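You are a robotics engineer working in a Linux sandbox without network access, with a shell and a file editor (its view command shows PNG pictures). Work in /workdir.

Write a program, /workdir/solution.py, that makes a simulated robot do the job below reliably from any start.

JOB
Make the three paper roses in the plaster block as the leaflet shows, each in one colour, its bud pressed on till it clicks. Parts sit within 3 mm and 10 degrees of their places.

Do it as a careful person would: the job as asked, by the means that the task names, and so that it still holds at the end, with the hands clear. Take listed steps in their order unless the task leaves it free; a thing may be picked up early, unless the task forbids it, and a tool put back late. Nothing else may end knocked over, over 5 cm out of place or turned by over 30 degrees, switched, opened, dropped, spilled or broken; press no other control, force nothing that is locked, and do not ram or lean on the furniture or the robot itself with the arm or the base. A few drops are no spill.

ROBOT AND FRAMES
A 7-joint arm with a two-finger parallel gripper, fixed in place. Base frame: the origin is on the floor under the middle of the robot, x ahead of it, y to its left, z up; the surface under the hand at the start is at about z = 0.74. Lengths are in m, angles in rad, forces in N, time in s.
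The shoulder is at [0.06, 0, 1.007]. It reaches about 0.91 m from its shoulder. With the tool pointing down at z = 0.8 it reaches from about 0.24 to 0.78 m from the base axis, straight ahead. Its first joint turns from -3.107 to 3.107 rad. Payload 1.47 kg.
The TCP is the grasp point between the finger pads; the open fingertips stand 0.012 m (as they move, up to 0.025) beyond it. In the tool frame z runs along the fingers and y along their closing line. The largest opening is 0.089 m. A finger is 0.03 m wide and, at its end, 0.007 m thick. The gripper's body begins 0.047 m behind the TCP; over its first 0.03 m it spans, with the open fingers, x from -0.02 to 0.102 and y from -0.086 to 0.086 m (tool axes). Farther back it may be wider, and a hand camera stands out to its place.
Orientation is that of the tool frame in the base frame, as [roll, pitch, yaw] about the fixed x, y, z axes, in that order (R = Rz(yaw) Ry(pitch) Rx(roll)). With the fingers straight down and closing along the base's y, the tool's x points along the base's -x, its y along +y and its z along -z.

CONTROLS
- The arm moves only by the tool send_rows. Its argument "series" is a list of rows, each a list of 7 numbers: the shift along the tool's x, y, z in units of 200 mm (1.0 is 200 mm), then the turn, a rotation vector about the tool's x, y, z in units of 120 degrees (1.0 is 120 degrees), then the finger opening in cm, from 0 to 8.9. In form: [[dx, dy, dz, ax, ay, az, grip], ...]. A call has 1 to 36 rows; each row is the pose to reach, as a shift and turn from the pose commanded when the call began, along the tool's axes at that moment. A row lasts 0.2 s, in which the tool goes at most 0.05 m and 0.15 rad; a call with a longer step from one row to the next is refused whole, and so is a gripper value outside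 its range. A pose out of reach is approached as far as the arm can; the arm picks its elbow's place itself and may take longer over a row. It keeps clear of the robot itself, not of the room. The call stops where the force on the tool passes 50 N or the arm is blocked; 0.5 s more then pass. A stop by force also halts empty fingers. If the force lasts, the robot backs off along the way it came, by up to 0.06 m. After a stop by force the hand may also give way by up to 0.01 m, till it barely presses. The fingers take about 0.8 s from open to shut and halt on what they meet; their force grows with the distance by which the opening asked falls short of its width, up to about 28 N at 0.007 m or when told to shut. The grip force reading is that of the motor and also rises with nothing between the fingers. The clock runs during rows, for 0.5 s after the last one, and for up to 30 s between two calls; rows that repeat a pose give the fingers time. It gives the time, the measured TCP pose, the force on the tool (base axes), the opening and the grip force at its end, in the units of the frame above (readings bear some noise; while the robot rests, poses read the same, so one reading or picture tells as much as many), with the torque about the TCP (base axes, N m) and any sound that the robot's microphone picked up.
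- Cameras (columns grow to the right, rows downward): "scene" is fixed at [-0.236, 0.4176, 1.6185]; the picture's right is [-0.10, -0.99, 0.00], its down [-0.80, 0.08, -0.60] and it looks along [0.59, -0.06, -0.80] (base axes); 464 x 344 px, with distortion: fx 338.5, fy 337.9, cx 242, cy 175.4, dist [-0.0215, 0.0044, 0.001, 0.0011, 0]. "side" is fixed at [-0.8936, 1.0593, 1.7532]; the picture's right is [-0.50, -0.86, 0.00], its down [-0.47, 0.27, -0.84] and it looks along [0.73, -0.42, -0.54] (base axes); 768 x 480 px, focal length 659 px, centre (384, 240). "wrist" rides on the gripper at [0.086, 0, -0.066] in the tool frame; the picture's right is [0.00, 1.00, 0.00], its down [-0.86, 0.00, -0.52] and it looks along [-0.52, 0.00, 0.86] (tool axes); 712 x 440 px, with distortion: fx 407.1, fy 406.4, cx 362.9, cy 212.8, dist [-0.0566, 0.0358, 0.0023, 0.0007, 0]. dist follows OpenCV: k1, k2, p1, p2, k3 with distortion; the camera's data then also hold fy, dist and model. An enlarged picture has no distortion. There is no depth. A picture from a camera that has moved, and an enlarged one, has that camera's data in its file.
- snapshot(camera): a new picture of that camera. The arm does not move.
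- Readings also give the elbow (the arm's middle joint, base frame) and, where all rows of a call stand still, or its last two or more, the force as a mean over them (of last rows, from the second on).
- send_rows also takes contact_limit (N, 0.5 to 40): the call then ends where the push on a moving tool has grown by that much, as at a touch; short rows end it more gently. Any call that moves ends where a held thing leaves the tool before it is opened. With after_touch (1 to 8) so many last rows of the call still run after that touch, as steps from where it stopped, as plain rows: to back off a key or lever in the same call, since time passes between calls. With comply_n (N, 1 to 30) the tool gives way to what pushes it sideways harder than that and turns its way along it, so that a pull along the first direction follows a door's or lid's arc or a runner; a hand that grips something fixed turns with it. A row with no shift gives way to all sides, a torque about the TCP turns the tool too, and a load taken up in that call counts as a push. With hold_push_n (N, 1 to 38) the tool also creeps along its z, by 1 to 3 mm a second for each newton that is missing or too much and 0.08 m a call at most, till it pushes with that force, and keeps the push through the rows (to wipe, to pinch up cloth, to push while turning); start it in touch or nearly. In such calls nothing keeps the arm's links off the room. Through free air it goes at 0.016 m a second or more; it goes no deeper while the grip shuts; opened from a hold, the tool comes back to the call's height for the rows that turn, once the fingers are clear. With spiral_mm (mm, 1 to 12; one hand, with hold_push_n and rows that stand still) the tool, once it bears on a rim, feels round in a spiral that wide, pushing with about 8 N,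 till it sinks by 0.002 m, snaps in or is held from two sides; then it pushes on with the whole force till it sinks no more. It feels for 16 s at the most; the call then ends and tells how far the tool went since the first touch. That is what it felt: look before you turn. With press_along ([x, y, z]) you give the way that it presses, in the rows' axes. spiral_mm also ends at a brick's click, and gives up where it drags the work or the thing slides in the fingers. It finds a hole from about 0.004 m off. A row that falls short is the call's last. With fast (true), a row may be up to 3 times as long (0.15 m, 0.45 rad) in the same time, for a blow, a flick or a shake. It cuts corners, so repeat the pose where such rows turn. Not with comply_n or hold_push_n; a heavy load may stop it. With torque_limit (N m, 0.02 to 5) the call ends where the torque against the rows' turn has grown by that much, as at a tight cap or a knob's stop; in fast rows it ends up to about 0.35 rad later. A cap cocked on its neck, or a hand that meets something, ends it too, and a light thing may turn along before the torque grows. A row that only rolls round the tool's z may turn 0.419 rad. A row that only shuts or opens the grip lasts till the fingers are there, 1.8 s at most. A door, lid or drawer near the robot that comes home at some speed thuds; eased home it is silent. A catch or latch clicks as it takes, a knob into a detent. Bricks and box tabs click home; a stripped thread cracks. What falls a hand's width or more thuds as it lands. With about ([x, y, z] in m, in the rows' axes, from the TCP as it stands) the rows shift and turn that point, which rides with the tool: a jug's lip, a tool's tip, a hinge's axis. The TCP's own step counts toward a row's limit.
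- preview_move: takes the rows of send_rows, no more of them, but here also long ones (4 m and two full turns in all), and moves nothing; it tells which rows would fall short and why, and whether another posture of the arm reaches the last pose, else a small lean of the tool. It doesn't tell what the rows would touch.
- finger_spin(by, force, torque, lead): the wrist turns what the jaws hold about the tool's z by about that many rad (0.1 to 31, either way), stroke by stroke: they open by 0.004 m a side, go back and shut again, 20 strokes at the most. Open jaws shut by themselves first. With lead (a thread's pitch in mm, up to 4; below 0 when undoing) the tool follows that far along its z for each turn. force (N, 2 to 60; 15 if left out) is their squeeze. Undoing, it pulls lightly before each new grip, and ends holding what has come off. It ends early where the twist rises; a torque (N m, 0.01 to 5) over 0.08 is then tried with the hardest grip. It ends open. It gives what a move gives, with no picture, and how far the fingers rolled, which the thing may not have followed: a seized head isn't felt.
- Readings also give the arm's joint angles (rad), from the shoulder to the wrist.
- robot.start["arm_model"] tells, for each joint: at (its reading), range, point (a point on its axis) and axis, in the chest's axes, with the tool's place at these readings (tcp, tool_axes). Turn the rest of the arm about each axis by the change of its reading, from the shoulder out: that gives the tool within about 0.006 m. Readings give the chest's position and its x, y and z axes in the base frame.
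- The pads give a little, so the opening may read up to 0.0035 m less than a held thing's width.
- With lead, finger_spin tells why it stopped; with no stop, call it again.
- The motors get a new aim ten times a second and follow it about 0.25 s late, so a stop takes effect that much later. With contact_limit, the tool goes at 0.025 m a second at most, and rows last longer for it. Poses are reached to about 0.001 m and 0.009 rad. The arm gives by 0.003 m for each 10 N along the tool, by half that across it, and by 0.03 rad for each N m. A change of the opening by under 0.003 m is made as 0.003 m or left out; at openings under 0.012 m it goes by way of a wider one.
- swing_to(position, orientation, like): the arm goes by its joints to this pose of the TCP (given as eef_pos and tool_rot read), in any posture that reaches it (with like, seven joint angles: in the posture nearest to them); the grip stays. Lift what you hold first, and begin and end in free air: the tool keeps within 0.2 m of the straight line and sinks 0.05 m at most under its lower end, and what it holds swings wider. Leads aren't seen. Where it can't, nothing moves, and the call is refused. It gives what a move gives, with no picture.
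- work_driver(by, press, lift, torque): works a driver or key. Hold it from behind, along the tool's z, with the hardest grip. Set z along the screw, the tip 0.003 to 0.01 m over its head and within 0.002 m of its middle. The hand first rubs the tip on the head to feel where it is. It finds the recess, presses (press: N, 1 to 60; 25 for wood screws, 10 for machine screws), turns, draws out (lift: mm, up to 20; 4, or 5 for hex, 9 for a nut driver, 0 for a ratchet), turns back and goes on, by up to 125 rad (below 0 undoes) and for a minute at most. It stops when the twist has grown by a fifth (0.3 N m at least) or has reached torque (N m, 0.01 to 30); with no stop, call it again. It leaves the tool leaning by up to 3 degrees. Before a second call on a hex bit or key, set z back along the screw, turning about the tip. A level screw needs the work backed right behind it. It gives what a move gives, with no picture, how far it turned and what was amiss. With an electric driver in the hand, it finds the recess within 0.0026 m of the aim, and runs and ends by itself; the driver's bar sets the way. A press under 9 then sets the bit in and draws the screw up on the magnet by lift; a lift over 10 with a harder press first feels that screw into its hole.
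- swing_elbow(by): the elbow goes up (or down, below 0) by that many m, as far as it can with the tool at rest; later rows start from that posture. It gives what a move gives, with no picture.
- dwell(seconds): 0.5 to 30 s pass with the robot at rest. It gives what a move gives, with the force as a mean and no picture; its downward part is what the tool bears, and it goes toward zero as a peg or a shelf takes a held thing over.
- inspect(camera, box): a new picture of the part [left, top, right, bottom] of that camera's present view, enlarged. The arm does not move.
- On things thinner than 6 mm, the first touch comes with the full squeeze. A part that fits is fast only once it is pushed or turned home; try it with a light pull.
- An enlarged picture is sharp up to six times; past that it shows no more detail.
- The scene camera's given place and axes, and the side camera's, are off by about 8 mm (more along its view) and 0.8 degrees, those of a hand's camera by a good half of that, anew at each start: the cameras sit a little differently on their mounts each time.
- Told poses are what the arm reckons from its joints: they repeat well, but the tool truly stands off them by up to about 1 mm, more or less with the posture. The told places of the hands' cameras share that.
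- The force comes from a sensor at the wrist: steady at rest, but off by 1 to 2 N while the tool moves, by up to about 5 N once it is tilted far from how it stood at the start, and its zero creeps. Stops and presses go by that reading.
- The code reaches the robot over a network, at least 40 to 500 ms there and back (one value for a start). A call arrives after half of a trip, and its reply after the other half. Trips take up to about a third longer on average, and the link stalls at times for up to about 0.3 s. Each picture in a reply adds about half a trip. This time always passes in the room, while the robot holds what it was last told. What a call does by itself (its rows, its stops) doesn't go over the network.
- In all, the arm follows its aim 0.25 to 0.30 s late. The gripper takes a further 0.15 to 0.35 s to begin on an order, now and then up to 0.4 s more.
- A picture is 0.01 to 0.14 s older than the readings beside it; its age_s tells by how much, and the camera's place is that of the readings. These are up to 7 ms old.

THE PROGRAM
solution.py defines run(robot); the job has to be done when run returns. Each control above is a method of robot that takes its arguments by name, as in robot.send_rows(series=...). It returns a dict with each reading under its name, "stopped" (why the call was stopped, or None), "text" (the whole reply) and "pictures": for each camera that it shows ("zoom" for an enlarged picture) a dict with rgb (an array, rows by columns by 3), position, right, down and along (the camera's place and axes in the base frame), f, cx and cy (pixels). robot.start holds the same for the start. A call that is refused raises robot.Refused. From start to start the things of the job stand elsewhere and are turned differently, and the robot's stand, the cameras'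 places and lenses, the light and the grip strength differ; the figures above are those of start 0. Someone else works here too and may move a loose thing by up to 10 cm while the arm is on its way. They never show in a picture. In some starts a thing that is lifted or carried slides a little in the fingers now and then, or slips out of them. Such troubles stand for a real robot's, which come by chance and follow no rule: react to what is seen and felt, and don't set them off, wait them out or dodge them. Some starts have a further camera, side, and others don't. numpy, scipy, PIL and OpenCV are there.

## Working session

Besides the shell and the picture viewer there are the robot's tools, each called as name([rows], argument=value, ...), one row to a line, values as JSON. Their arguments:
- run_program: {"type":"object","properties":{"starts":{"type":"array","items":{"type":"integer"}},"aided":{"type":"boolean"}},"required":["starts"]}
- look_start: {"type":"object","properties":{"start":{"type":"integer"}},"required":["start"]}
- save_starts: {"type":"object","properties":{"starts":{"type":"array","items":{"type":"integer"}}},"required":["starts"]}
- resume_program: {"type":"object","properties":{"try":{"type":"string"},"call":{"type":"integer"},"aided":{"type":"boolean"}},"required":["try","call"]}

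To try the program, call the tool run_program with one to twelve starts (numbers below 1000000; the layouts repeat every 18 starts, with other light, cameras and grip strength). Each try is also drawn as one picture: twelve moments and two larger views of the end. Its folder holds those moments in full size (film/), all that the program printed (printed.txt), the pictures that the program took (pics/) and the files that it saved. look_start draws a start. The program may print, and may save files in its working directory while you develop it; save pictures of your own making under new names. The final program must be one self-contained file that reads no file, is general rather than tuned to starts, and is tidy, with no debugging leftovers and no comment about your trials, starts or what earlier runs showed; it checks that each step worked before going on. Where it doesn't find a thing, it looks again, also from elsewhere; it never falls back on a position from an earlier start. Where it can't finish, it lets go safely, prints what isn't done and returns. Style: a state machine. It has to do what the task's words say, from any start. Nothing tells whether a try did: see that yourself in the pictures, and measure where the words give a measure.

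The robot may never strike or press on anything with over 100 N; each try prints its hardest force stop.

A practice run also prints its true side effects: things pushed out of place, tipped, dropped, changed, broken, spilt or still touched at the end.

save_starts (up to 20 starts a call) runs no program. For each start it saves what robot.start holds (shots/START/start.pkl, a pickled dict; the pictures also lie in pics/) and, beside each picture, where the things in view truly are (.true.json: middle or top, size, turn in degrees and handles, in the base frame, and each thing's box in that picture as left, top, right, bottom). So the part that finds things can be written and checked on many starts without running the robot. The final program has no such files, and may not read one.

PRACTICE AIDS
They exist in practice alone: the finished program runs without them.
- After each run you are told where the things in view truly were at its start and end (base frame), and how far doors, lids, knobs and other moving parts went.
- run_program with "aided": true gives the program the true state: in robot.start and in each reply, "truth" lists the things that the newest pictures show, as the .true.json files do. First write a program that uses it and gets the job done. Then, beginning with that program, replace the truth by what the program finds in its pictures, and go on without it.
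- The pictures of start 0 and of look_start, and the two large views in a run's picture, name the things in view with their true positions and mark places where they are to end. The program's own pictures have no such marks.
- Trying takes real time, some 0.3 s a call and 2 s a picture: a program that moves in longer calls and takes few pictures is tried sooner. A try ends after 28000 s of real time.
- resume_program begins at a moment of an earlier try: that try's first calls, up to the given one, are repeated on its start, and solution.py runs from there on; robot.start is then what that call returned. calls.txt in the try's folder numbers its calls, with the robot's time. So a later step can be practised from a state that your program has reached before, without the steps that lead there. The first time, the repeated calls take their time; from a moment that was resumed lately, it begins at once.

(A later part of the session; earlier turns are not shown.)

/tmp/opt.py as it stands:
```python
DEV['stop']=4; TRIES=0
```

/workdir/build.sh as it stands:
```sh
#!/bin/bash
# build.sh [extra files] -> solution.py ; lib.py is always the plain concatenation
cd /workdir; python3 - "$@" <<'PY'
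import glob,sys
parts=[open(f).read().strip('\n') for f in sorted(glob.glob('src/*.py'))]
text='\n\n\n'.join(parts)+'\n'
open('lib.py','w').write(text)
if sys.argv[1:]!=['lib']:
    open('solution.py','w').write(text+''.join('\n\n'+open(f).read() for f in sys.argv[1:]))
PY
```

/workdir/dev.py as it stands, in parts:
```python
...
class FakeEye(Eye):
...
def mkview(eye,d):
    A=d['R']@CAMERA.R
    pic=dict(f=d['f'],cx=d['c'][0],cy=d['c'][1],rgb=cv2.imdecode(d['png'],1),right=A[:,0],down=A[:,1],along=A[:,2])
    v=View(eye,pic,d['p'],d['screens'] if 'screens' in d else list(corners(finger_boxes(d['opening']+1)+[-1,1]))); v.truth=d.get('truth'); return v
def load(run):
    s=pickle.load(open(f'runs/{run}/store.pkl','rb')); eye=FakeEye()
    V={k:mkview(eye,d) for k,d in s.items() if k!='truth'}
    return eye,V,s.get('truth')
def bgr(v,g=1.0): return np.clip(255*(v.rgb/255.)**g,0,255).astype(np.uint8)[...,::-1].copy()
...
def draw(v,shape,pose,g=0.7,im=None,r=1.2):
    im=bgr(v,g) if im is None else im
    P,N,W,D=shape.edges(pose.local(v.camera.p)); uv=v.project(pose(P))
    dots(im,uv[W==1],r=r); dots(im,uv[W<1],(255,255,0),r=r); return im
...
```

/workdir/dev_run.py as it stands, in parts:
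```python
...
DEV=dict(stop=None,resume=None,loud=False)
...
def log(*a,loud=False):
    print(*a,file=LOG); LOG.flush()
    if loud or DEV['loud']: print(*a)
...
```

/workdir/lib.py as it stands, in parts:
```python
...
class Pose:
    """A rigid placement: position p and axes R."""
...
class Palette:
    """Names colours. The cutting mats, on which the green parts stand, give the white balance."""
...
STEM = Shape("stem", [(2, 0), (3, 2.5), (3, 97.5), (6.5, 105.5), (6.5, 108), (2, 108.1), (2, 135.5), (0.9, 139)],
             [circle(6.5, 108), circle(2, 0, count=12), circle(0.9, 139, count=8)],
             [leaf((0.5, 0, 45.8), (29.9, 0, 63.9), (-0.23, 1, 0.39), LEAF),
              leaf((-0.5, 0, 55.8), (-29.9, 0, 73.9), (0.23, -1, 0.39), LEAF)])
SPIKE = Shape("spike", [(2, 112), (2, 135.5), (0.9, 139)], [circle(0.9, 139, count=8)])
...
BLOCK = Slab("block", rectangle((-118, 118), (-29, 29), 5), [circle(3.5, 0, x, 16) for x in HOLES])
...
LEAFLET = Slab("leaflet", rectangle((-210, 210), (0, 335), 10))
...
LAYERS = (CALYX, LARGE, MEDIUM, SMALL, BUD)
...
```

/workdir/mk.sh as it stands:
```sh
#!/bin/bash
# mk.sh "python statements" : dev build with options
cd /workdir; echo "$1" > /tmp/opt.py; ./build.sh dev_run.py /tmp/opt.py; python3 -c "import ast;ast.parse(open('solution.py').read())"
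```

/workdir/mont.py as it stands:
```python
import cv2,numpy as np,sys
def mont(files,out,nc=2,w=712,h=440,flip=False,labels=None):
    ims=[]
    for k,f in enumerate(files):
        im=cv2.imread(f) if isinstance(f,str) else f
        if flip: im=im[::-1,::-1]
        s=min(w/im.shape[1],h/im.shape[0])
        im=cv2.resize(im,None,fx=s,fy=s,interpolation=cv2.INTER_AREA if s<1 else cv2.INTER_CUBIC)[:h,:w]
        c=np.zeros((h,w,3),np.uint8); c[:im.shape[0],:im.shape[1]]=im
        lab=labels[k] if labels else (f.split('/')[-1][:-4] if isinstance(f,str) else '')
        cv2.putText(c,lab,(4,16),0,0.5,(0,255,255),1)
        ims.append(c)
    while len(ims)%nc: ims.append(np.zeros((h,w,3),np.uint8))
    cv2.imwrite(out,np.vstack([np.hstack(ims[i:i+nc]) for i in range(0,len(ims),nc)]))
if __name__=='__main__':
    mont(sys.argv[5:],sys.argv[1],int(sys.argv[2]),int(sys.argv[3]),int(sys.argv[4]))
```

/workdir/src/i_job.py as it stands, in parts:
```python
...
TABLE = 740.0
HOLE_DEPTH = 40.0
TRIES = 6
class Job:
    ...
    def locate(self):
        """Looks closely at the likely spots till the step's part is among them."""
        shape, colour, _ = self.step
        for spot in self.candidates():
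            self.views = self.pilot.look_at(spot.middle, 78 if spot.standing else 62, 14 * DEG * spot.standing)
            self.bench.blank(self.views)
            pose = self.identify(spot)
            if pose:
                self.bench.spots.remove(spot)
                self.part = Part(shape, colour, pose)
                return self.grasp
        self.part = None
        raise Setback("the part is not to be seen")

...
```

```bash
cd /workdir && cut -c1-210 runs/010_start7/log.txt | sed -n '40,150p'
```

```text
   37 picture #16
   38 send_ 8  p [358.6 463.9 920.4] w 88.7 F [-0.1 -0.2 -0.1]  
   39 picture #17
   40 send_ 8  p [363.7 430.5 896.8] w 88.7 F [-0.5  0.5  0. ]  
   41 picture #18
   42 send_ 8  p [396.8 437.2 921.3] w 88.7 F [-0.3 -0.2 -0.2]  
   43 picture #19
   44 send_ 8  p [365.2 431.1 869.6] w 88.7 F [-0.2 -0.4 -0.3]  
   45 picture #20
   46 send_ 6  p [332.  454.4 989. ] w 88.7 F [0.  0.1 0.4]  
   47 picture #21
   spots [(4, 594, 304, 30, 'S'), (4, 272, 604, 30, 'S'), (4, 142, 729, 30, 'S'), (4, 732, 186, 18, ''), (4, 142, 598, 17, ''), (4, 142, 468, 17, ''), (5, 220, 514, 22, ''), (5, 578, 164, 18, ''), (5, 128, 390,
0:locate stem 0 call 47 t 51 real 64
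   48 swing 0  p [436.  413.1 966.5] w 88.7 F [-0.3  0.4 -0.1]  
   49 swing 0  p [544.7 336.9 978.5] w 88.7 F [-0.7  0.4  0.2]  
   50 picture #22
   51 send_ 5  p [599.6 241.1 978.7] w 88.7 F [-0.4  0.5  0.2]  
   52 picture #23
   standing stem #[22, 23] sup 0.72 det 0.85 n 610 [594.29 304.78 745.53] tilt 0.1 spin -40.9 
0:grasp stem 0 call 52 t 61 real 73
   choose_grasp (0.0s) cost 0.0 open 32 in part: [  0.     0.   136.79] tilt 180.0 spin -90.0 tool [594.19 304.61 882.32] tilt 179.9 spin -108.5
   53 send_ 3  p [599.3 241.4 978.8] w 31.6 F [-0.4  0.4  0.1]  
   54 send_ 5  p [592.8 304.3 927.8] w 31.6 F [ 0.  -0.3 -0.3]  
   55 picture #24
   fit stem #[24] sup 0.71 det 0.86 n 334 [593.92 304.39 746.03] tilt 0.2 spin -41.0 moved [-0.05 -0.2   0.5 ] 0.3deg
   56 send_ 3  p [593.8 304.8 907.5] w 31.6 F [-0.2 -0.2  0. ]  
   57 send_ 10 {'contact_limit': 4} p [593.7 304.6 882.7] w 31.6 F [-0.1 -0.1  0. ]  
   58 send_ 3  p [593.7 304.6 882.9] w 4.1 F [-0.2  0.   0. ]  
   59 send_ 4  p [594.7 304.4 898.3] w 4.1 F [-0.5 -0.1 -0.2]  
   60 send_ 4  p [594.4 304.3 938.4] w 4.1 F [-0.3 -0.3 -0.2]  
   61 picture #25
   fit stem #[25] sup 0.88 det 0.83 n 203 [594.68 304.7  800.53] tilt 0.4 spin -41.2 moved [-0.42  0.06 -1.01] 0.6deg
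   measure_held (0.0s) held [ -0.42   0.21 137.87] axis [-0.  0. -1.]
0:align stem 0 call 61 t 74 real 89
   choose_placing (0.0s) cost 0.0 part [290.45 396.81 749.38] tilt 0.0 spin 23.1 tool [290.07 397.14 887.25] tilt 180.0 spin -23.6
   62 send_ 5  p [ 593.7  305.1 1077.3] w 4.1 F [-0.1 -0.3 -0.1]  
   63 swing 0  p [ 328.8  381.6 1077.4] w 4.1 F [-0.1  0.  -0.4]  
   64 send_ 5  p [329.1 381.5 957. ] w 4.1 F [-0.4 -0.4 -0.1]  
   65 picture #26
   66 send_ 3  p [274.4 357.6 956.5] w 4.1 F [-0.2 -0.2 -0.1]  
   67 picture #27
   fit block #[26, 27] sup 0.97 det 0.91 n 135 [364.44 428.01 789.04] tilt 0.0 spin 23.1 moved [ 0.4  -0.17 -0.34] 0.0deg
   68 picture #28
   fit stem #[28] sup 0.86 det 0.88 n 205 [274.94 357.08 818.29] tilt 0.0 spin 23.1 moved [ 0.11 -0.04 -0.34] 0.1deg
   measure_held (0.0s) held [ -0.62   0.05 138.21] axis [-0.  0. -1.]
   choose_placing (0.0s) cost 0.0 part [290.84 396.66 749.04] tilt 0.0 spin 23.1 tool [290.25 397.09 887.25] tilt 179.9 spin 110.5
0:insert stem 0 call 68 t 80 real 101
   69 send_ 4  p [290.  397.3 956.8] w 4.1 F [-0.3 -0.3  0. ]  
   70 send_ 4  p [290.1 397.5 930.3] w 4.1 F [-0.1 -0.2  0.1]  
   71 send_ 10 {'contact_limit': 3} p [290.4 397.1 921.3] w 4.1 F [-0.2 -0.4 -0.1]  
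   72 send_ 23 {'contact_limit': 5} p [290.4 397.5 892. ] w 4.1 F [-0.4 -0.3  0.9] stopped in row 23: the force on the tool changed by as much as was asked; the commanded pose now lies on the row's line, as far
0:release stem 0 call 72 t 91 real 115
   73 send_ 3  p [290.4 397.5 892. ] w 13.9 F [-0.3 -0.4  0.2]  
   74 send_ 6  p [289.8 397.7 912.2] w 13.9 F [-0.2 -0.3  0.3]  
   75 send_ 4  p [289.7 397.6 942.4] w 13.9 F [-0.3 -0.4  0. ]  
0:verify stem 0 call 75 t 96 real 120
   76 send_ 3  p [329.  381.4 942.6] w 13.9 F [ 0.  -0.5  0.1]  
   77 picture #29
   78 send_ 3  p [274.6 357.9 941.5] w 13.9 F [-0.1 -0.4  0. ]  
   79 picture #30
   fit stem #[29, 30] sup 0.68 det 0.89 n 647 [290.86 397.04 754.64] tilt 0.1 spin 23.3 moved [-0.06 -0.03  0.86] 0.3deg
1:locate stem 1 call 79 t 99 real 126
   80 send_ 8  p [316.6 560.  978.7] w 13.9 F [-0.4  0.3  0.3]  
   81 picture #31
   82 send_ 5  p [213.4 596.3 978.6] w 13.9 F [-0.5  0.3  0.2]  
   83 picture #32
   standing stem #[31, 32] sup 0.71 det 0.82 n 615 [271.59 604.39 745.91] tilt 0.1 spin -43.7 
1:grasp stem 1 call 83 t 103 real 133
   choose_grasp (0.0s) cost 0.0 open 32 in part: [  0.     0.   136.79] tilt 180.0 spin -90.0 tool [271.86 604.23 882.7 ] tilt 179.9 spin 69.8
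   84 send_ 3  p [213.7 596.2 978.6] w 31.9 F [-0.5  0.4  0.2]  
   85 send_ 6  p [271.1 604.3 928.1] w 31.9 F [-0.2 -0.4 -0.1]  
   86 picture #33
   fit stem #[33] sup 0.69 det 0.84 n 335 [271.66 604.47 746.22] tilt 0.2 spin -43.9 moved [0.14 0.15 0.3 ] 0.2deg
   87 send_ 3  p [271.7 604.9 908. ] w 31.9 F [-0.1 -0.2  0. ]  
   88 send_ 10 {'contact_limit': 4} p [271.8 604.4 883.2] w 31.9 F [-0.2 -0.5  0.1]  
   89 send_ 3  p [271.8 604.4 883.2] w 4.1 F [-0.2 -0.4  0. ]  
   90 send_ 4  p [271.8 604.  898. ] w 4.1 F [-0.1 -0.4  0.2]  
   91 send_ 4  p [271.6 604.4 938. ] w 4.1 F [ 0.  -0.3 -0.1]  
   92 picture #34
   fit stem #[34] sup 0.86 det 0.82 n 204 [271.24 604.44 800.18] tilt 0.4 spin -44.0 moved [-0.3  -0.45 -0.84] 0.4deg
   measure_held (0.0s) held [  0.02  -0.   137.82] axis [-0.  0. -1.]
1:align stem 1 call 92 t 115 real 150
   choose_placing (0.0s) cost 0.0 part [364.44 428.01 749.04] tilt 0.0 spin 23.1 tool [363.73 428.41 886.86] tilt 179.7 spin 6.3
   93 send_ 6  p [ 257.7  565.2 1077.4] w 4.1 F [-0.2 -0.3 -0.1]  
   94 swing 0  p [ 311.5  484.1 1084.3] w 4.1 F [-0.2 -0.4 -0.1]  
   95 swing 0  p [ 348.   388.5 1077. ] w 4.1 F [ 0.  -0.4 -0.1]  
   96 send_ 5  p [347.5 388.9 956.8] w 4.1 F [-0.1 -0.5  0. ]  
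   97 picture #35
   98 send_ 3  p [402.6 413.  956.6] w 4.1 F [-0.1 -0.7  0. ]  
   99 picture #36
   fit block #[35, 36] sup 0.96 det 0.90 n 131 [364.25 428.31 789.13] tilt 0.0 spin 23.2 moved [-0.19  0.3   0.09] 0.1deg
   100 picture #37
   fit stem #[37] sup 0.87 det 0.88 n 205 [403.99 412.59 818.17] tilt 0.3 spin 23.4 moved [ 0.18 -0.31 -0.62] 0.3deg
   measure_held (0.0s) held [ -0.31   0.06 138.44] axis [-0.01  0.   -1.  ]
   choose_placing (0.0s) cost 0.0 part [364.25 428.31 749.13] tilt 0.0 spin 23.2 tool [363.47 429.18 887.57] tilt 179.6 spin -24.4
1:insert stem 1 call 100 t 124 real 167
   101 send_ 4  p [362.8 429.4 957.7] w 4.1 F [-0.1 -0.5 -0.2]  
   102 send_ 4  p [363.1 429.5 930.4] w 4.1 F [-0.5 -0.6  0.3]  
   103 send_ 2  p [363.1 428.6 930.8] w 4.1 F [-0.4 -0.7  0.2]  
   104 send_ 9 {'contact_limit': 3} p [363.4 428.8 921.3] w 4.1 F [-0.2 -0.7  0. ]  
   105 send_ 23 {'contact_limit': 5} p [363.8 429.2 892.2] w 4.1 F [-0.3 -0.7  0.7] stopped in row 23: the force on the tool changed by as much as was asked; the commanded pose now lies on the row's line, as fa
1:release stem 1 call 105 t 136 real 183
   106 send_ 3  p [363.8 429.1 892.2] w 13.9 F [ 0.1 -0.7  0.2]  
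   107 send_ 6  p [363.5 428.9 912.4] w 13.9 F [-0.1 -0.7  0. ]  
   108 send_ 3  p [363.4 428.7 942.1] w 13.9 F [-0.1 -0.6 -0.3]  
1:verify stem 1 call 108 t 140 real 189
   109 send_ 3  p [402.8 413.2 941.8] w 13.9 F [ 0.  -0.5  0. ]  
   110 picture #38
   111 send_ 3  p [347.3 389.3 941.5] w 13.9 F [-0.1 -0.6  0.1]  
   112 picture #39
   fit stem #[38, 39] sup 0.68 det 0.91 n 647 [364.69 428.58 754.4 ] tilt 0.7 spin 23.5 moved [-0.81 -0.08  0.63] 0.6deg
```

View /workdir/runs/010_start7/film.png

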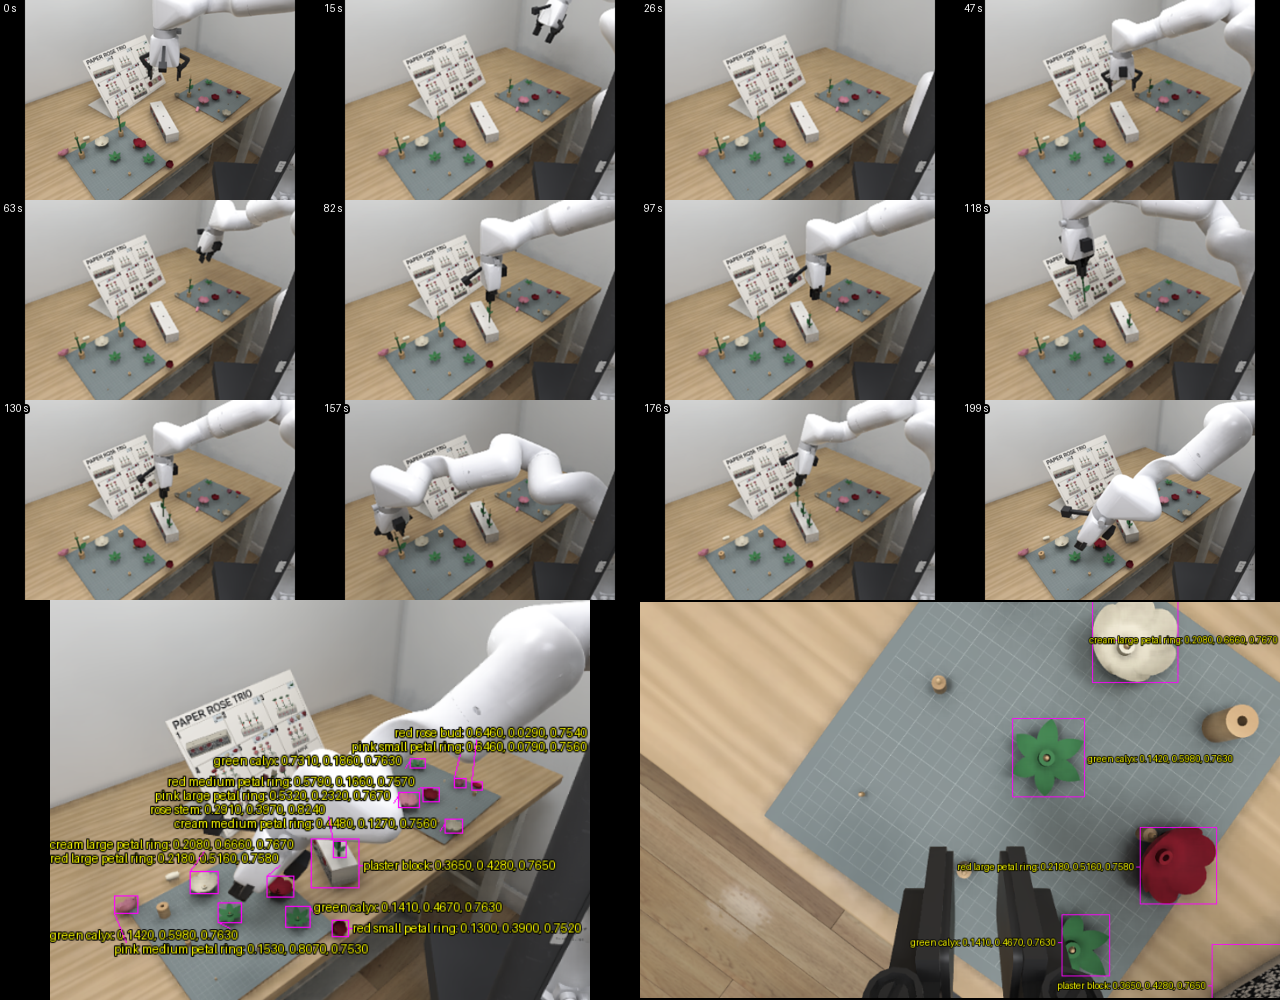

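```bash
cd /workdir && sed -i 's/HOLE_DEPTH = 40.0/HOLE_DEPTH = 35.0/; s/self.bench.spots.remove(spot)/self.bench.spots = [other for other in self.bench.spots if other is not spot]/' src/i_job.py
cat > ck.py <<'EOF'
import pickle,sys
print({k:c['call'] for k,c in pickle.load(open(f'/workdir/runs/{sys.argv[1]}/ck.pkl','rb'))['ck'].items()})
EOF
python3 ck.py 010_start7; ./mk.sh "DEV['resume']=('010_start7',3); TRIES=0"
```

```text
{0: 47, 1: 79, 2: 112, 3: 147}
```

resume_program(try="010_start7", call=147, aided=true)

```text
start 7: the program ran to its end; ended at 605 s after 306 calls; force stops 0; side effects: roses middle2 is still touched; picture: runs/011_start7/film.png
truly, at the start (base frame, m): plaster block middle [0.365, 0.428, 0.765], turned -157.0 degrees; rose stem middle [0.143, 0.729, 0.815], turned -44.0 degrees; green calyx middle [0.142, 0.598, 0.763], turned -44.0 degrees; red large petal ring middle [0.218, 0.516, 0.758], turned 133.0 degrees; red medium petal ring middle [0.579, 0.166, 0.757], turned -61.0 degrees; red small petal ring middle [0.13, 0.39, 0.752], turned -80.0 degrees; rose stem middle [0.273, 0.604, 0.815], turned -44.0 degrees; green calyx middle [0.141, 0.467, 0.763], turned -44.0 degrees; cream large petal ring middle [0.208, 0.666, 0.767], turned -44.0 degrees; cream medium petal ring middle [0.448, 0.127, 0.756], turned 171.0 degrees; cream small petal ring middle [0.587, 0.369, 0.756], turned 143.0 degrees; rose stem middle [0.595, 0.304, 0.815], turned -41.0 degrees; green calyx middle [0.731, 0.186, 0.763], turned -41.0 degrees; pink large petal ring middle [0.532, 0.232, 0.767], turned -41.0 degrees; pink medium petal ring middle [0.153, 0.807, 0.753], turned 141.0 degrees; pink small petal ring middle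 [0.646, 0.079, 0.756], turned -33.0 degrees
truly, at the end (base frame, m): plaster block middle [0.365, 0.428, 0.765], turned -157.0 degrees; green calyx middle [0.29, 0.397, 0.868], turned 84.0 degrees; red large petal ring middle [0.291, 0.397, 0.877], turned 53.0 degrees; red medium petal ring middle [0.291, 0.397, 0.883], turned -96.0 degrees; red small petal ring middle [0.13, 0.39, 0.752], turned -80.0 degrees; rose stem middle [0.365, 0.428, 0.824], turned 24.0 degrees; green calyx middle [0.364, 0.429, 0.868], turned 144.0 degrees; cream large petal ring middle [0.365, 0.428, 0.877], turned -67.0 degrees; cream medium petal ring middle [0.365, 0.428, 0.883], turned -97.0 degrees; cream small petal ring middle [0.587, 0.369, 0.756], turned 143.0 degrees; rose stem middle [0.291, 0.397, 0.824], turned 23.0 degrees; green calyx middle [0.438, 0.46, 0.868], turned 83.0 degrees; pink large petal ring middle [0.437, 0.46, 0.877], turned -67.0 degrees; pink medium petal ring middle [0.154, 0.806, 0.808], turned 142.0 degrees; pink small petal ring middle [0.646, 0.079, 0.756], turned -33.0 degrees; red rose bud middle [0.646, 0.029, 0.754], turned 134.0 degrees
SETBACK 11:align medium ring call 453: the part can't be fitted as it is held
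Not done: 7 parts are not fitted (the part can't be fitted as it is held).
END left 7 calls 453 pictures 76 t 605 real 577 cpu 17
```

```bash
cd /workdir && grep -v -E "picture #|swing|send_ [0-9]+  p" runs/011_start7/log.txt | cut -c1-200 | sed -e 's/stopped in row/STOP/; s/: the force on the tool.*//' | head -150
```

```text
3:locate calyx 0 call 147 t 0 real 0
   recognise calyx #[0, 1] sup 0.91 det 0.95 n 272 [141.18 597.82 756.78] tilt 0.2 spin 16.2 
3:grasp calyx 0 call 153 t 198 real 9
   choose_grasp (0.4s) cost 0.0 open 65 in part: [ 0.    0.   25.66] tilt 180.0 spin -30.0 tool [141.2  597.72 782.43] tilt 179.8 spin -16.8
   fit calyx #[2] sup 0.87 det 0.91 n 136 [140.76 597.37 757.02] tilt 0.3 spin 16.1 moved [-0.42 -0.41  0.24] 0.5deg
   158 send_ 11 {'contact_limit': 4} p [140.9 597.6 782.3] w 64.7 F [-0.3 -0.8  0.3]  
   fit calyx #[3] sup 0.85 det 0.89 n 130 [140.55 596.63 811.57] tilt 0.5 spin 16.0 moved [-0.27 -0.47  0.05] 0.6deg
   measure_held (0.0s) held [-0.96  0.32 25.52] axis [ 0.01  0.   -1.  ]
3:align calyx 0 call 162 t 213 real 27
   choose_placing (0.0s) cost 0.9 part [290.69 397.02 862.82] tilt 0.1 spin 143.1 tool [289.9  396.67 888.35] tilt 179.4 spin -64.2
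   fit stem #[4, 5] sup 0.68 det 0.86 n 640 [291.14 397.4  754.65] tilt 0.1 spin 23.3 moved [ 0.29  0.25 -0.18] 0.2deg
   fit spike #[4, 5] sup 0.87 det 0.00 n 103 [291.19 397.44 754.55] tilt 0.1 spin 23.3 moved [ 0.05  0.   -0.1 ] 0.0deg
   fit calyx #[6] sup 0.85 det 0.88 n 130 [317.34 363.32 922.76] tilt 0.2 spin 143.2 moved [ 0.14  0.08 -0.11] 0.1deg
   measure_held (0.0s) held [-1.07  0.35 25.63] axis [ 0.01  0.   -1.  ]
   choose_placing (0.0s) cost 0.9 part [290.93 397.35 862.55] tilt 0.1 spin 143.1 tool [289.98 396.98 888.18] tilt 179.5 spin -78.5
3:insert calyx 0 call 171 t 223 real 42
   175 send_ 9 {'contact_limit': 3} p [290.3 397.5 913.1] w 52.8 F [-0.3 -0.6  0.5]  
   176 send_ 17 {'contact_limit': 5} p [290.5 397.5 888.7] w 52.8 F [-0.2 -0.7  0.4]  
3:release calyx 0 call 176 t 233 real 53
3:verify calyx 0 call 179 t 238 real 58
   fit calyx #[7, 8] sup 0.86 det 0.80 n 272 [290.59 397.81 861.96] tilt 0.4 spin 23.5 moved [-0.36  0.44 -0.59] 0.5deg
4:locate calyx 1 call 183 t 240 real 62
   recognise calyx #[9, 10] sup 0.91 det 0.95 n 272 [140.8  466.66 756.62] tilt 0.1 spin 16.1 
4:grasp calyx 1 call 187 t 245 real 68
   choose_grasp (0.5s) cost 0.0 open 65 in part: [ 0.    0.   25.66] tilt 180.0 spin 90.0 tool [140.84 466.7  782.27] tilt 179.9 spin -24.7
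   fit calyx #[11] sup 0.87 det 0.87 n 136 [139.86 467.7  757.13] tilt 0.4 spin 16.1 moved [-0.92  1.01  0.51] 0.4deg
   197 send_ 10 {'contact_limit': 4} p [140.1 467.4 782.1] w 63.2 F [ 0.  -0.7  0.2]  
   fit calyx #[12] sup 0.84 det 0.85 n 129 [139.14 467.94 811.83] tilt 0.5 spin 15.9 moved [-0.5  -0.15 -0.1 ] 0.3deg
   measure_held (0.0s) held [-0.42  0.43 25.27] axis [ 0. -0. -1.]
4:align calyx 1 call 201 t 267 real 92
   choose_placing (0.0s) cost 0.9 part [363.48 428.2  862.48] tilt 0.7 spin -156.9 tool [362.73 428.25 887.74] tilt 179.4 spin 147.3
   fit stem #[13, 14] sup 0.73 det 0.91 n 641 [364.76 428.67 754.66] tilt 0.1 spin 23.5 moved [0.82 0.29 0.18] 0.7deg
   fit spike #[13, 14] sup 0.90 det 0.00 n 103 [364.71 428.83 754.75] tilt 0.1 spin 23.5 moved [-0.08  0.09  0.09] 0.0deg
   fit calyx #[15] sup 0.86 det 0.90 n 128 [403.12 413.01 922.95] tilt 0.9 spin -156.8 moved [ 0.01 -0.05 -0.09] 0.2deg
   measure_held (0.0s) held [-0.49  0.38 25.36] axis [ 0.01 -0.   -1.  ]
   choose_placing (0.0s) cost 1.0 part [364.65 428.67 862.75] tilt 0.1 spin -156.9 tool [364.2  428.83 888.11] tilt 179.6 spin -40.8
4:insert calyx 1 call 210 t 278 real 109
   215 send_ 9 {'contact_limit': 3} p [363.5 429.  912.5] w 52.5 F [-0.1 -0.9  0.3]  
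   216 send_ 17 {'contact_limit': 5} p [363.8 428.8 888.5] w 52.5 F [ 0.  -0.9  0. ]  
4:release calyx 1 call 216 t 290 real 122
4:verify calyx 1 call 219 t 294 real 128
   fit calyx #[16, 17] sup 0.84 det 0.75 n 272 [364.46 428.72 862.06] tilt 0.4 spin 23.4 moved [-0.22  0.04 -0.7 ] 0.4deg
5:locate calyx 2 call 223 t 297 real 133
   recognise calyx #[18, 19] sup 0.91 det 0.95 n 272 [729.94 186.93 756.66] tilt 0.5 spin 19.0 
5:grasp calyx 2 call 229 t 304 real 142
   choose_grasp (0.2s) cost 0.0 open 65 in part: [ 0.    0.   25.66] tilt 180.0 spin -30.0 tool [730.04 186.75 782.31] tilt 179.5 spin 9.5
   fit calyx #[20] sup 0.87 det 0.91 n 136 [730.12 186.06 757.01] tilt 0.1 spin 18.8 moved [ 0.17 -0.83  0.36] 0.5deg
   234 send_ 10 {'contact_limit': 4} p [729.9 186.6 782.4] w 65.3 F [-0.1 -1.   0.3]  
   fit calyx #[21] sup 0.85 det 0.87 n 130 [729.84 185.55 811.14] tilt 0.3 spin 18.8 moved [-0.45 -0.02 -0.08] 0.3deg
   measure_held (0.0s) held [-0.66  0.38 25.66] axis [ 0.01 -0.   -1.  ]
5:align calyx 2 call 238 t 316 real 160
   choose_placing (0.0s) cost 0.9 part [437.8  459.51 862.72] tilt 0.1 spin 143.1 tool [437.27 459.21 888.38] tilt 179.6 spin 10.3
   fit stem #[22, 23] sup 0.67 det 0.84 n 636 [437.94 460.18 755.07] tilt 0.1 spin 22.9 moved [-0.    0.56  0.35] 0.2deg
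   fit spike #[22, 23] sup 0.94 det 0.00 n 103 [437.79 460.21 755.33] tilt 0.1 spin 22.9 moved [-0.14 -0.02  0.26] 0.0deg
   fit calyx #[24] sup 0.85 det 0.87 n 130 [471.09 485.98 924.01] tilt 0.2 spin 143.1 moved [ 0.11  0.06 -0.13] 0.1deg
   measure_held (0.0s) held [-0.78  0.43 25.79] axis [ 0.01 -0.   -1.  ]
   choose_placing (0.0s) cost 0.9 part [437.55 460.13 863.33] tilt 0.1 spin 143.1 tool [436.89 459.83 889.12] tilt 179.6 spin 26.9
5:insert calyx 2 call 246 t 325 real 175
   251 send_ 9 {'contact_limit': 3} p [436.3 460.6 918.4] w 52.8 F [-0.1 -0.9  1.2] STOP 8
   255 send_ 9 {'contact_limit': 3} p [438.1 459.7 914.1] w 52.8 F [-0.2 -1.   0.4]  
   256 send_ 17 {'contact_limit': 5} p [438.1 459.9 889.3] w 52.8 F [ 0.  -1.   0.4]  
5:release calyx 2 call 256 t 342 real 193
5:verify calyx 2 call 259 t 346 real 198
   fit calyx #[25, 26] sup 0.85 det 0.77 n 272 [438.01 460.67 862.05] tilt 0.5 spin 23.2 moved [ 0.46  0.5  -1.27] 0.4deg
6:locate large ring 0 call 263 t 349 real 202
   recognise large ring #[27, 28] sup 0.94 det 0.94 n 272 [216.61 518.98 748.71] tilt 21.1 spin 12.0 
6:grasp large ring 0 call 269 t 355 real 210
   choose_grasp (1.8s) cost 0.3 open 69 in part: [ 0.    0.   33.72] tilt 180.0 spin -60.0 tool [222.15 508.19 780.17] tilt 158.9 spin -17.7
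   fit large ring #[29] sup 0.92 det 0.92 n 135 [216.58 518.64 748.75] tilt 21.0 spin 11.9 moved [-0.03 -0.32  0.04] 0.2deg
   276 send_ 10 {'contact_limit': 4} p [222.1 507.5 780.6] w 69.3 F [-0.5 -0.8  0.4]  
   fit large ring #[30] sup 0.86 det 0.91 n 123 [217.41 517.89 802.8 ] tilt 20.0 spin 11.6 moved [ 0.18 -0.48 -0.5 ] 1.2deg
   measure_held (0.0s) held [-0.23  0.78 34.69] axis [ 0.   -0.02 -1.  ]
6:align large ring 0 call 280 t 373 real 233
   choose_placing (0.0s) cost 0.0 part [290.92 397.35 867.55] tilt 0.1 spin -66.9 tool [290.91 397.26 902.25] tilt 178.5 spin -36.2
   fit calyx #[31, 32] sup 0.85 det 0.78 n 272 [289.52 397.01 861.83] tilt 0.2 spin 23.5 moved [-1.04 -0.77 -0.13] 0.5deg
   fit spike #[31, 32] sup 0.90 det 0.00 n 104 [290.31 396.88 754.5 ] tilt 0.1 spin 23.3 moved [0.3  0.25 0.08] 0.0deg
   fit large ring #[33] sup 0.88 det 0.91 n 123 [257.31 369.63 922.61] tilt 0.2 spin -67.0 moved [-0.04  0.    0.01] 0.1deg
   measure_held (0.0s) held [-0.27  0.8  34.68] axis [ 0.   -0.03 -1.  ]
   choose_placing (0.0s) cost 0.0 part [290.14 396.79 867.5 ] tilt 0.1 spin -66.9 tool [290.21 396.67 902.19] tilt 178.5 spin -28.7
6:insert large ring 0 call 288 t 381 real 250
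   291 send_ 9 {'contact_limit': 3} p [290.  397.  921.3] w 52.8 F [ 0.  -1.2  0.6]  
   292 send_ 13 {'contact_limit': 5} p [289.9 396.8 902.4] w 52.8 F [ 0.  -1.1  0.4]  
6:release large ring 0 call 292 t 390 real 264
6:verify large ring 0 call 295 t 394 real 270
   fit large ring #[34, 35] sup 0.91 det 0.81 n 271 [290.45 397.36 867.92] tilt 0.2 spin 53.2 moved [0.32 0.53 0.42] 0.2deg
7:locate large ring 1 call 299 t 397 real 275
   recognise large ring #[36, 37] sup 0.94 det 0.95 n 272 [206.73 666.27 758.93] tilt 0.2 spin 16.6 
7:grasp large ring 1 call 306 t 405 real 285
   choose_grasp (0.7s) cost 0.0 open 69 in part: [ 0.    0.   33.72] tilt 180.0 spin -30.0 tool [206.81 666.15 792.65] tilt 179.8 spin 21.9
   fit large ring #[38] sup 0.93 det 0.92 n 136 [207.3  666.68 758.17] tilt 0.1 spin 16.5 moved [ 0.56  0.43 -0.75] 0.2deg
   311 send_ 11 {'contact_limit': 4} p [207.5 666.4 791.4] w 69.3 F [-0.2 -1.3  0.3]  
   fit large ring #[39] sup 0.89 det 0.89 n 133 [207.09 666.16 812.43] tilt 0.6 spin 16.3 moved [-0.07 -0.56 -0.75] 0.4deg
   measure_held (0.0s) held [-0.82  0.51 34.77] axis [ 0.01 -0.01 -1.  ]
7:align large ring 1 call 315 t 419 real 305
   choose_placing (0.0s) cost 0.0 part [364.65 428.67 867.75] tilt 0.1 spin -6.9 tool [365.08 428.97 902.53] tilt 179.2 spin -51.6
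   fit calyx #[40, 41] sup 0.86 det 0.78 n 272 [363.69 428.66 861.82] tilt 0.2 spin 23.4 moved [-0.74 -0.04 -0.24] 0.4deg
   fit spike #[40, 41] sup 0.88 det 0.00 n 104 [364.29 428.52 754.67] tilt 0.1 spin 23.5 moved [ 0.32 -0.23  0.15] 0.0deg
   fit large ring #[42] sup 0.86 det 0.88 n 133 [348.94 388.85 922.95] tilt 0.2 spin -6.9 moved [-0.17 -0.03 -0.17] 0.2deg
   measure_held (0.0s) held [-1.04  0.54 34.93] axis [ 0.01 -0.01 -1.  ]
   choose_placing (0.0s) cost 0.0 part [364.2  428.37 867.67] tilt 0.1 spin -6.9 tool [364.76 428.64 902.62] tilt 178.9 spin -55.4
7:insert large ring 1 call 322 t 426 real 317
   327 send_ 9 {'contact_limit': 3} p [365.8 427.9 922.8] w 51.9 F [ 0.  -1.   0.2]  
   328 send_ 14 {'contact_limit': 5} p [365.2 428.1 902.9] w 51.9 F [ 0.1 -1.1  0. ]  
7:release large ring 1 call 328 t 437 real 335
7:verify large ring 1 call 331 t 442 real 340
   fit large ring #[43, 44] sup 0.76 det 0.74 n 272 [363.83 427.92 866.08] tilt 1.8 spin 52.9 moved [-0.08 -0.43 -1.59] 1.8deg
8:locate large ring 2 call 335 t 444 real 344
   recognise large ring #[45, 46] sup 0.94 det 0.95 n 272 [531.59 232.81 759.1 ] tilt 0.4 spin 19.5 
8:grasp large ring 2 call 339 t 449 real 350
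   choose_grasp (0.8s) cost 0.0 open 69 in part: [ 0.    0.   33.72] tilt 180.0 spin -30.0 tool [531.57 232.6  792.82] tilt 179.6 spin -60.8
   fit large ring #[47] sup 0.92 det 0.92 n 136 [532.48 232.96 758.31] tilt 0.1 spin 19.2 moved [ 0.9   0.18 -0.78] 0.4deg
   344 send_ 11 {'contact_limit': 4} p [532.5 233.2 792.4] w 69.6 F [-0.2 -1.   0.3]  
   fit large ring #[48] sup 0.88 det 0.91 n 133 [532.65 232.06 812.41] tilt 0.3 spin 19.1 moved [-0.1 -0.4 -0.4] 0.4deg
   measure_held (0.0s) held [-0.98  0.47 34.98] axis [ 0.01 -0.01 -1.  ]
8:align large ring 2 call 348 t 464 real 370
   choose_placing (0.0s) cost 0.0 part [437.54 460.13 868.33] tilt 0.1 spin -6.9 tool [437.9  460.51 903.32] tilt 179.1 spin -99.5
   fit calyx #[49, 50] sup 0.85 det 0.78 n 272 [437.01 459.78 861.66] tilt 0.1 spin 23.2 moved [-0.99 -0.84 -0.4 ] 0.5deg
   fit spike #[49, 50] sup 0.88 det 0.00 n 104 [437.58 459.53 754.85] tilt 0.1 spin 22.9 moved [ 0.84  0.19 -0.08] 0.0deg
   fit large ring #[51] sup 0.88 det 0.90 n 132 [397.91 475.89 924.38] tilt 0.0 spin -6.6 moved [-0.15 -0.05 -0.22] 0.3deg
   measure_held (0.0s) held [-1.21  0.46 35.2 ] axis [ 0.02 -0.01 -1.  ]
   choose_placing (0.0s) cost 0.0 part [437.38 459.43 867.85] tilt 0.1 spin -6.9 tool [437.79 459.83 903.07] tilt 178.8 spin -113.5
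8:insert large ring 2 call 353 t 468 real 379
   358 send_ 10 {'contact_limit': 3} p [437.4 459.7 922.8] w 53.1 F [-0.2 -0.8  0.4]  
   359 send_ 14 {'contact_limit': 5} p [437.3 459.5 903.6] w 53.1 F [-0.3 -0.8  0.3]  
8:release large ring 2 call 359 t 479 real 395
8:verify large ring 2 call 362 t 484 real 401
   fit large ring #[52, 53] sup 0.88 det 0.78 n 272 [437.03 459.88 868.11] tilt 0.3 spin 52.9 moved [-0.28  0.43  0.26] 0.4deg
9:locate medium ring 0 call 366 t 486 real 406
   recognise medium ring #[54, 55] sup 0.94 det 0.94 n 272 [579.32 167.54 746.25] tilt 7.1 spin -1.9 
9:grasp medium ring 0 call 370 t 491 real 412
   choose_grasp (2.1s) cost 0.0 open 56 in part: [ 0.    0.   37.36] tilt 180.0 spin -30.0 tool [575.15 165.51 783.33] tilt 172.9 spin -156.0
   fit medium ring #[56] sup 0.92 det 0.92 n 160 [579.41 167.21 746.77] tilt 6.8 spin -1.9 moved [ 0.13 -0.3   0.52] 0.4deg
   375 send_ 10 {'contact_limit': 4} p [576.  165.9 784.4] w 56.0 F [-0.1 -0.5  0.1]  
   fit medium ring #[57] sup 0.83 det 0.90 n 142 [579.81 166.14 801.96] tilt 6.9 spin -2.9 moved [-0.16 -0.67  0.09] 1.1deg
   measure_held (0.0s) held [-1.15  0.69 37.49] axis [ 0.   -0.01 -1.  ]
9:align medium ring 0 call 379 t 506 real 434
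   choose_placing (0.1s) cost 1.0 part [290.13 396.79 874.5 ] tilt 0.1 spin -36.9 tool [291.06 396.92 912.  ] tilt 179.2 spin -59.2
   fit large ring #[58, 59] sup 0.90 det 0.79 n 271 [290.18 397.23 867.94] tilt 0.1 spin 53.2 moved [-0.27 -0.11  0.02] 0.1deg
   fit spike #[58, 59] sup 0.89 det 0.00 n 92 [290.31 396.94 754.86] tilt 0.1 spin 23.3 moved [0.28 0.14 0.34] 0.0deg
   fit medium ring #[60] sup 0.86 det 0.90 n 144 [263.83 429.81 924.3 ] tilt 0.1 spin -36.5 moved [0.06 0.03 0.1 ] 0.3deg
   measure_held (0.0s) held [-1.06  0.73 37.39] axis [ 0.   -0.02 -1.  ]
   choose_placing (0.1s) cost 1.5 part [290.13 396.8  875.86] tilt 0.1 spin -36.9 tool [291.03 396.81 913.26] tilt 179.0 spin -37.5
9:insert medium ring 0 call 387 t 514 real 451
   390 send_ 10 {'contact_limit': 3} p [291.4 396.9 925.4] w 41.5 F [ 0.  -1.1  0.4]  
   391 send_ 9 {'contact_limit': 5} p [291.3 396.9 913.6] w 41.5 F [-0.2 -0.8  0.4]  
9:release medium ring 0 call 391 t 522 real 464
9:verify medium ring 0 call 394 t 527 real 469
   fit medium ring #[61, 62] sup 0.90 det 0.81 n 272 [290.65 396.82 873.14] tilt 0.4 spin 23.4 moved [ 0.56 -0.02  0.29] 0.5deg
10:locate medium ring 1 call 398 t 530 real 474
   recognise medium ring #[63, 64] sup 0.94 det 0.92 n 272 [447.68 127.56 746.55] tilt 0.2 spin -8.9 
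```

```bash
cd /workdir && cat > sv.py <<'EOF'
"""sv.py RUN i j k.. | state-substring : montage of stored views with fits"""
from dev import *
SH={s.name:s for s in (STEM,SPIKE,BLOCK,LEAFLET,*LAYERS)}
def views(run):
    s=pickle.load(open(f'runs/{run}/store.pkl','rb')); eye=FakeEye(); eye.mount=Pose(*s['mount'])
    eye.palette=Palette.__new__(Palette); eye.palette.mat=s['mat']
    out=[]
    for d in s['views']:
        v=mkview(eye,d); v.d=d; out.append(v)
    return out
if __name__=='__main__':
    V=views(sys.argv[1]); args=sys.argv[2:]; raw='raw' in args; args=[a for a in args if a!='raw']
    idx=[int(a) for a in args] if args[0].lstrip('-').isdigit() else [i for i,v in enumerate(V) if any(a in v.d['state'] for a in args)]
    ims=[]
    for i in idx:
        v=V[i]; im=bgr(v,0.75)
        if not raw:
            for n,p,R,s,d in v.d['fits']: draw(v,SH[n],Pose(p,R),im=im,r=1.0 if len(idx)<7 else 1.5)
        ims.append(im)
    nc=1 if len(idx)==1 else 2 if len(idx)<=4 else 3 if len(idx)<=9 else 4 if len(idx)<=16 else 6
    w=min(900,1500//nc)
    mont(ims,'v/a.png',nc,w,int(w*0.75),labels=[f'{i} {V[i].d["state"]}' for i in idx])
EOF
python3 sv.py 011_start7 3: 9:
```

```text
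(no output)
```

View /workdir/v/a.png

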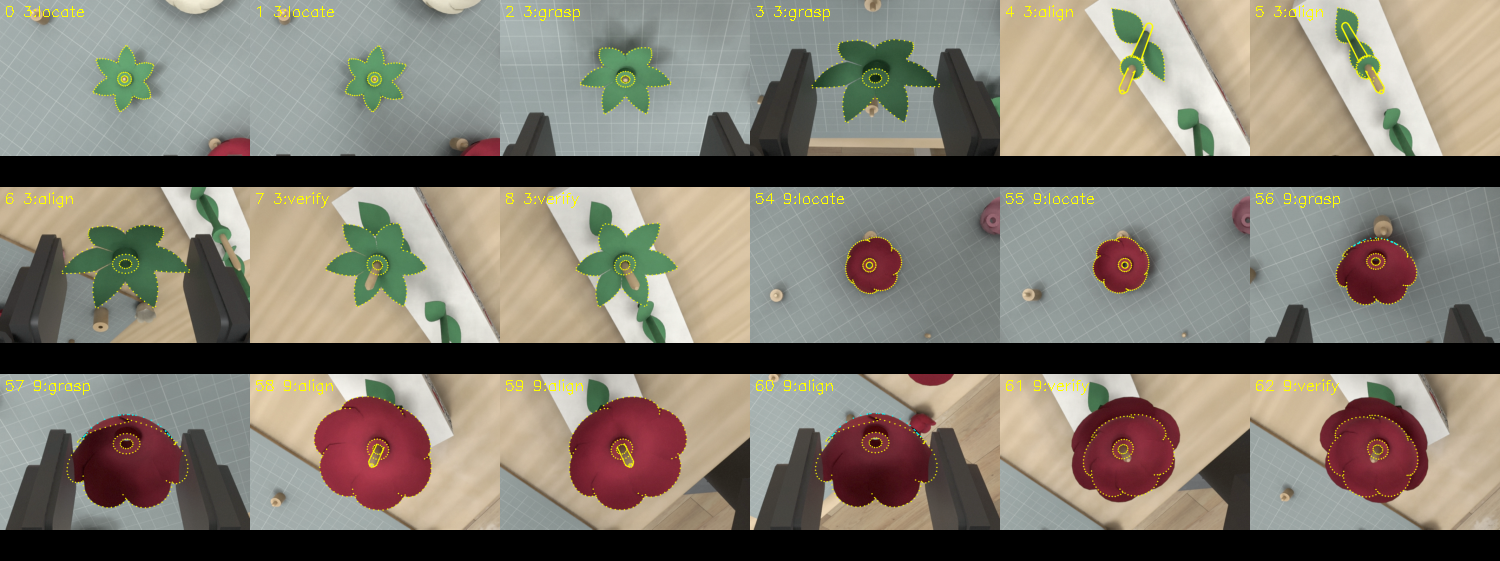

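```bash
cd /workdir && cat > lg.sh <<'EOF'
#!/bin/bash
# lg.sh RUN FROM TO [all]: log of steps FROM..TO
awk -v a=$2 -v b=$3 '/^[0-9]+:/{split($1,x,":"); s=x[1]+0} s>=a && s<=b' /workdir/runs/$1/log.txt | if [ -z "$4" ]; then grep -v -E "picture #|swing 0  p.*\]  *$|send_ [0-9]+  p.*\]  *$"; else grep -v "picture #"; fi | sed -e 's/stopped in row/STOP/; s/: the force on the tool changed[^[]*/ /; s/  */ /g' | cut -c1-220
EOF
chmod +x lg.sh; ./lg.sh 011_start7 11 11 all;  ./lg.sh 011_start7 5 5 all | grep -A12 insert; python3 ck.py 011_start7
```

```text
11:locate medium ring 2 call 437 t 582 real 548
 438 send_ 2 p [406.6 435.5 962.7] w 49.9 F [-0.5 -0.7 0.5] 
 439 swing 0 p [333.9 600.8 960.6] w 49.9 F [-0.8 0. 0.4] 
 440 swing 0 p [201.7 735.8 966.7] w 49.9 F [-1.5 0.6 0.1] 
 441 send_ 3 p [202. 735. 909.8] w 49.9 F [-1.5 0.6 0.3] 
 443 send_ 5 p [ 92.5 748.3 909.4] w 49.9 F [-1.4 0.6 0.3] 
 recognise medium ring #[72, 73] sup 0.92 det 0.94 n 331 [148.32 802.61 744.09] tilt 30.9 spin 22.1 
11:grasp medium ring 2 call 444 t 591 real 559
 choose_grasp (1.0s) cost 4.0 open 56 in part: [-13.02 -7.52 28.68] tilt 120.0 spin -150.0 tool [150.8 802.84 776.38] tilt 150.6 spin -116.7
 445 send_ 3 p [ 93. 748.2 909.6] w 56.0 F [-1.2 0.5 0.3] 
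 446 send_ 6 p [139. 784. 815.7] w 56.0 F [-1.1 0.9 0.6] 
 fit medium ring #[74] sup 0.95 det 0.92 n 136 [148.62 802.49 743.78] tilt 30.7 spin 22.0 moved [ 0.29 -0.14 -0.29] 0.2deg
 448 send_ 3 p [144.4 791.6 798.3] w 56.0 F [-1.2 0.9 0.4] 
 449 send_ 11 {'contact_limit': 4} p [152. 802.5 776.6] w 56.0 F [-1.1 0.9 0.5] 
 450 send_ 3 p [151.8 802.4 776.4] w 41.2 F [-1.1 0.8 0.5] 
 451 send_ 4 p [151.9 802.2 791.2] w 41.2 F [-1.2 1. 0.5] 
 452 send_ 4 p [151.3 802. 831.3] w 41.2 F [-1.2 0.8 0.5] 
 fit medium ring #[75] sup 0.92 det 0.89 n 116 [150.18 801.22 798.87] tilt 30.5 spin 21.5 moved [ 1.58 -0.5 0.21] 3.8deg
 measure_held (0.0s) held [-17.01 1.47 27.6 ] axis [ 0.86 -0.06 -0.5 ]
11:align medium ring 2 call 453 t 605 real 577
SETBACK 11:align medium ring call 453: the part can't be fitted as it is held
11:give_up medium ring 2 call 453 t 605 real 577
END left 7 calls 453 pictures 76 t 605 real 577 cpu 17
5:insert calyx 2 call 246 t 325 real 175
 247 send_ 4 p [437. 459.3 949.7] w 52.8 F [-0.1 -0.9 0.3] 
 248 send_ 4 p [437.2 459.4 923.3] w 52.8 F [-0.2 -0.9 0.3] 
 249 send_ 2 p [437.3 459.5 923.6] w 52.8 F [-0.2 -0.9 0.4] 
 250 send_ 2 p [436. 460.5 922.5] w 52.8 F [-0.2 -0.9 0.2] 
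 251 send_ 9 {'contact_limit': 3} p [436.3 460.6 918.4] w 52.8 F [-0.1 -0.9 1.2] STOP 8 
 252 send_ 2 p [438.8 459.1 922.8] w 52.8 F [-0.3 -0.8 0.3] 
 253 send_ 2 p [439. 460.2 923. ] w 52.8 F [-0.4 -1.1 0.2] 
 254 send_ 2 p [437.8 459.4 923. ] w 52.8 F [-0.2 -1. 0.4] 
 255 send_ 9 {'contact_limit': 3} p [438.1 459.7 914.1] w 52.8 F [-0.2 -1. 0.4] 
 256 send_ 17 {'contact_limit': 5} p [438.1 459.9 889.3] w 52.8 F [ 0. -1. 0.4] 
5:release calyx 2 call 256 t 342 real 193
 257 send_ 3 p [438.1 459.9 889.3] w 63.2 F [ 0. -1.1 0.3] 
{3: 147, 4: 183, 5: 223, 6: 263, 7: 299, 8: 335, 9: 366, 10: 398, 11: 437}
```

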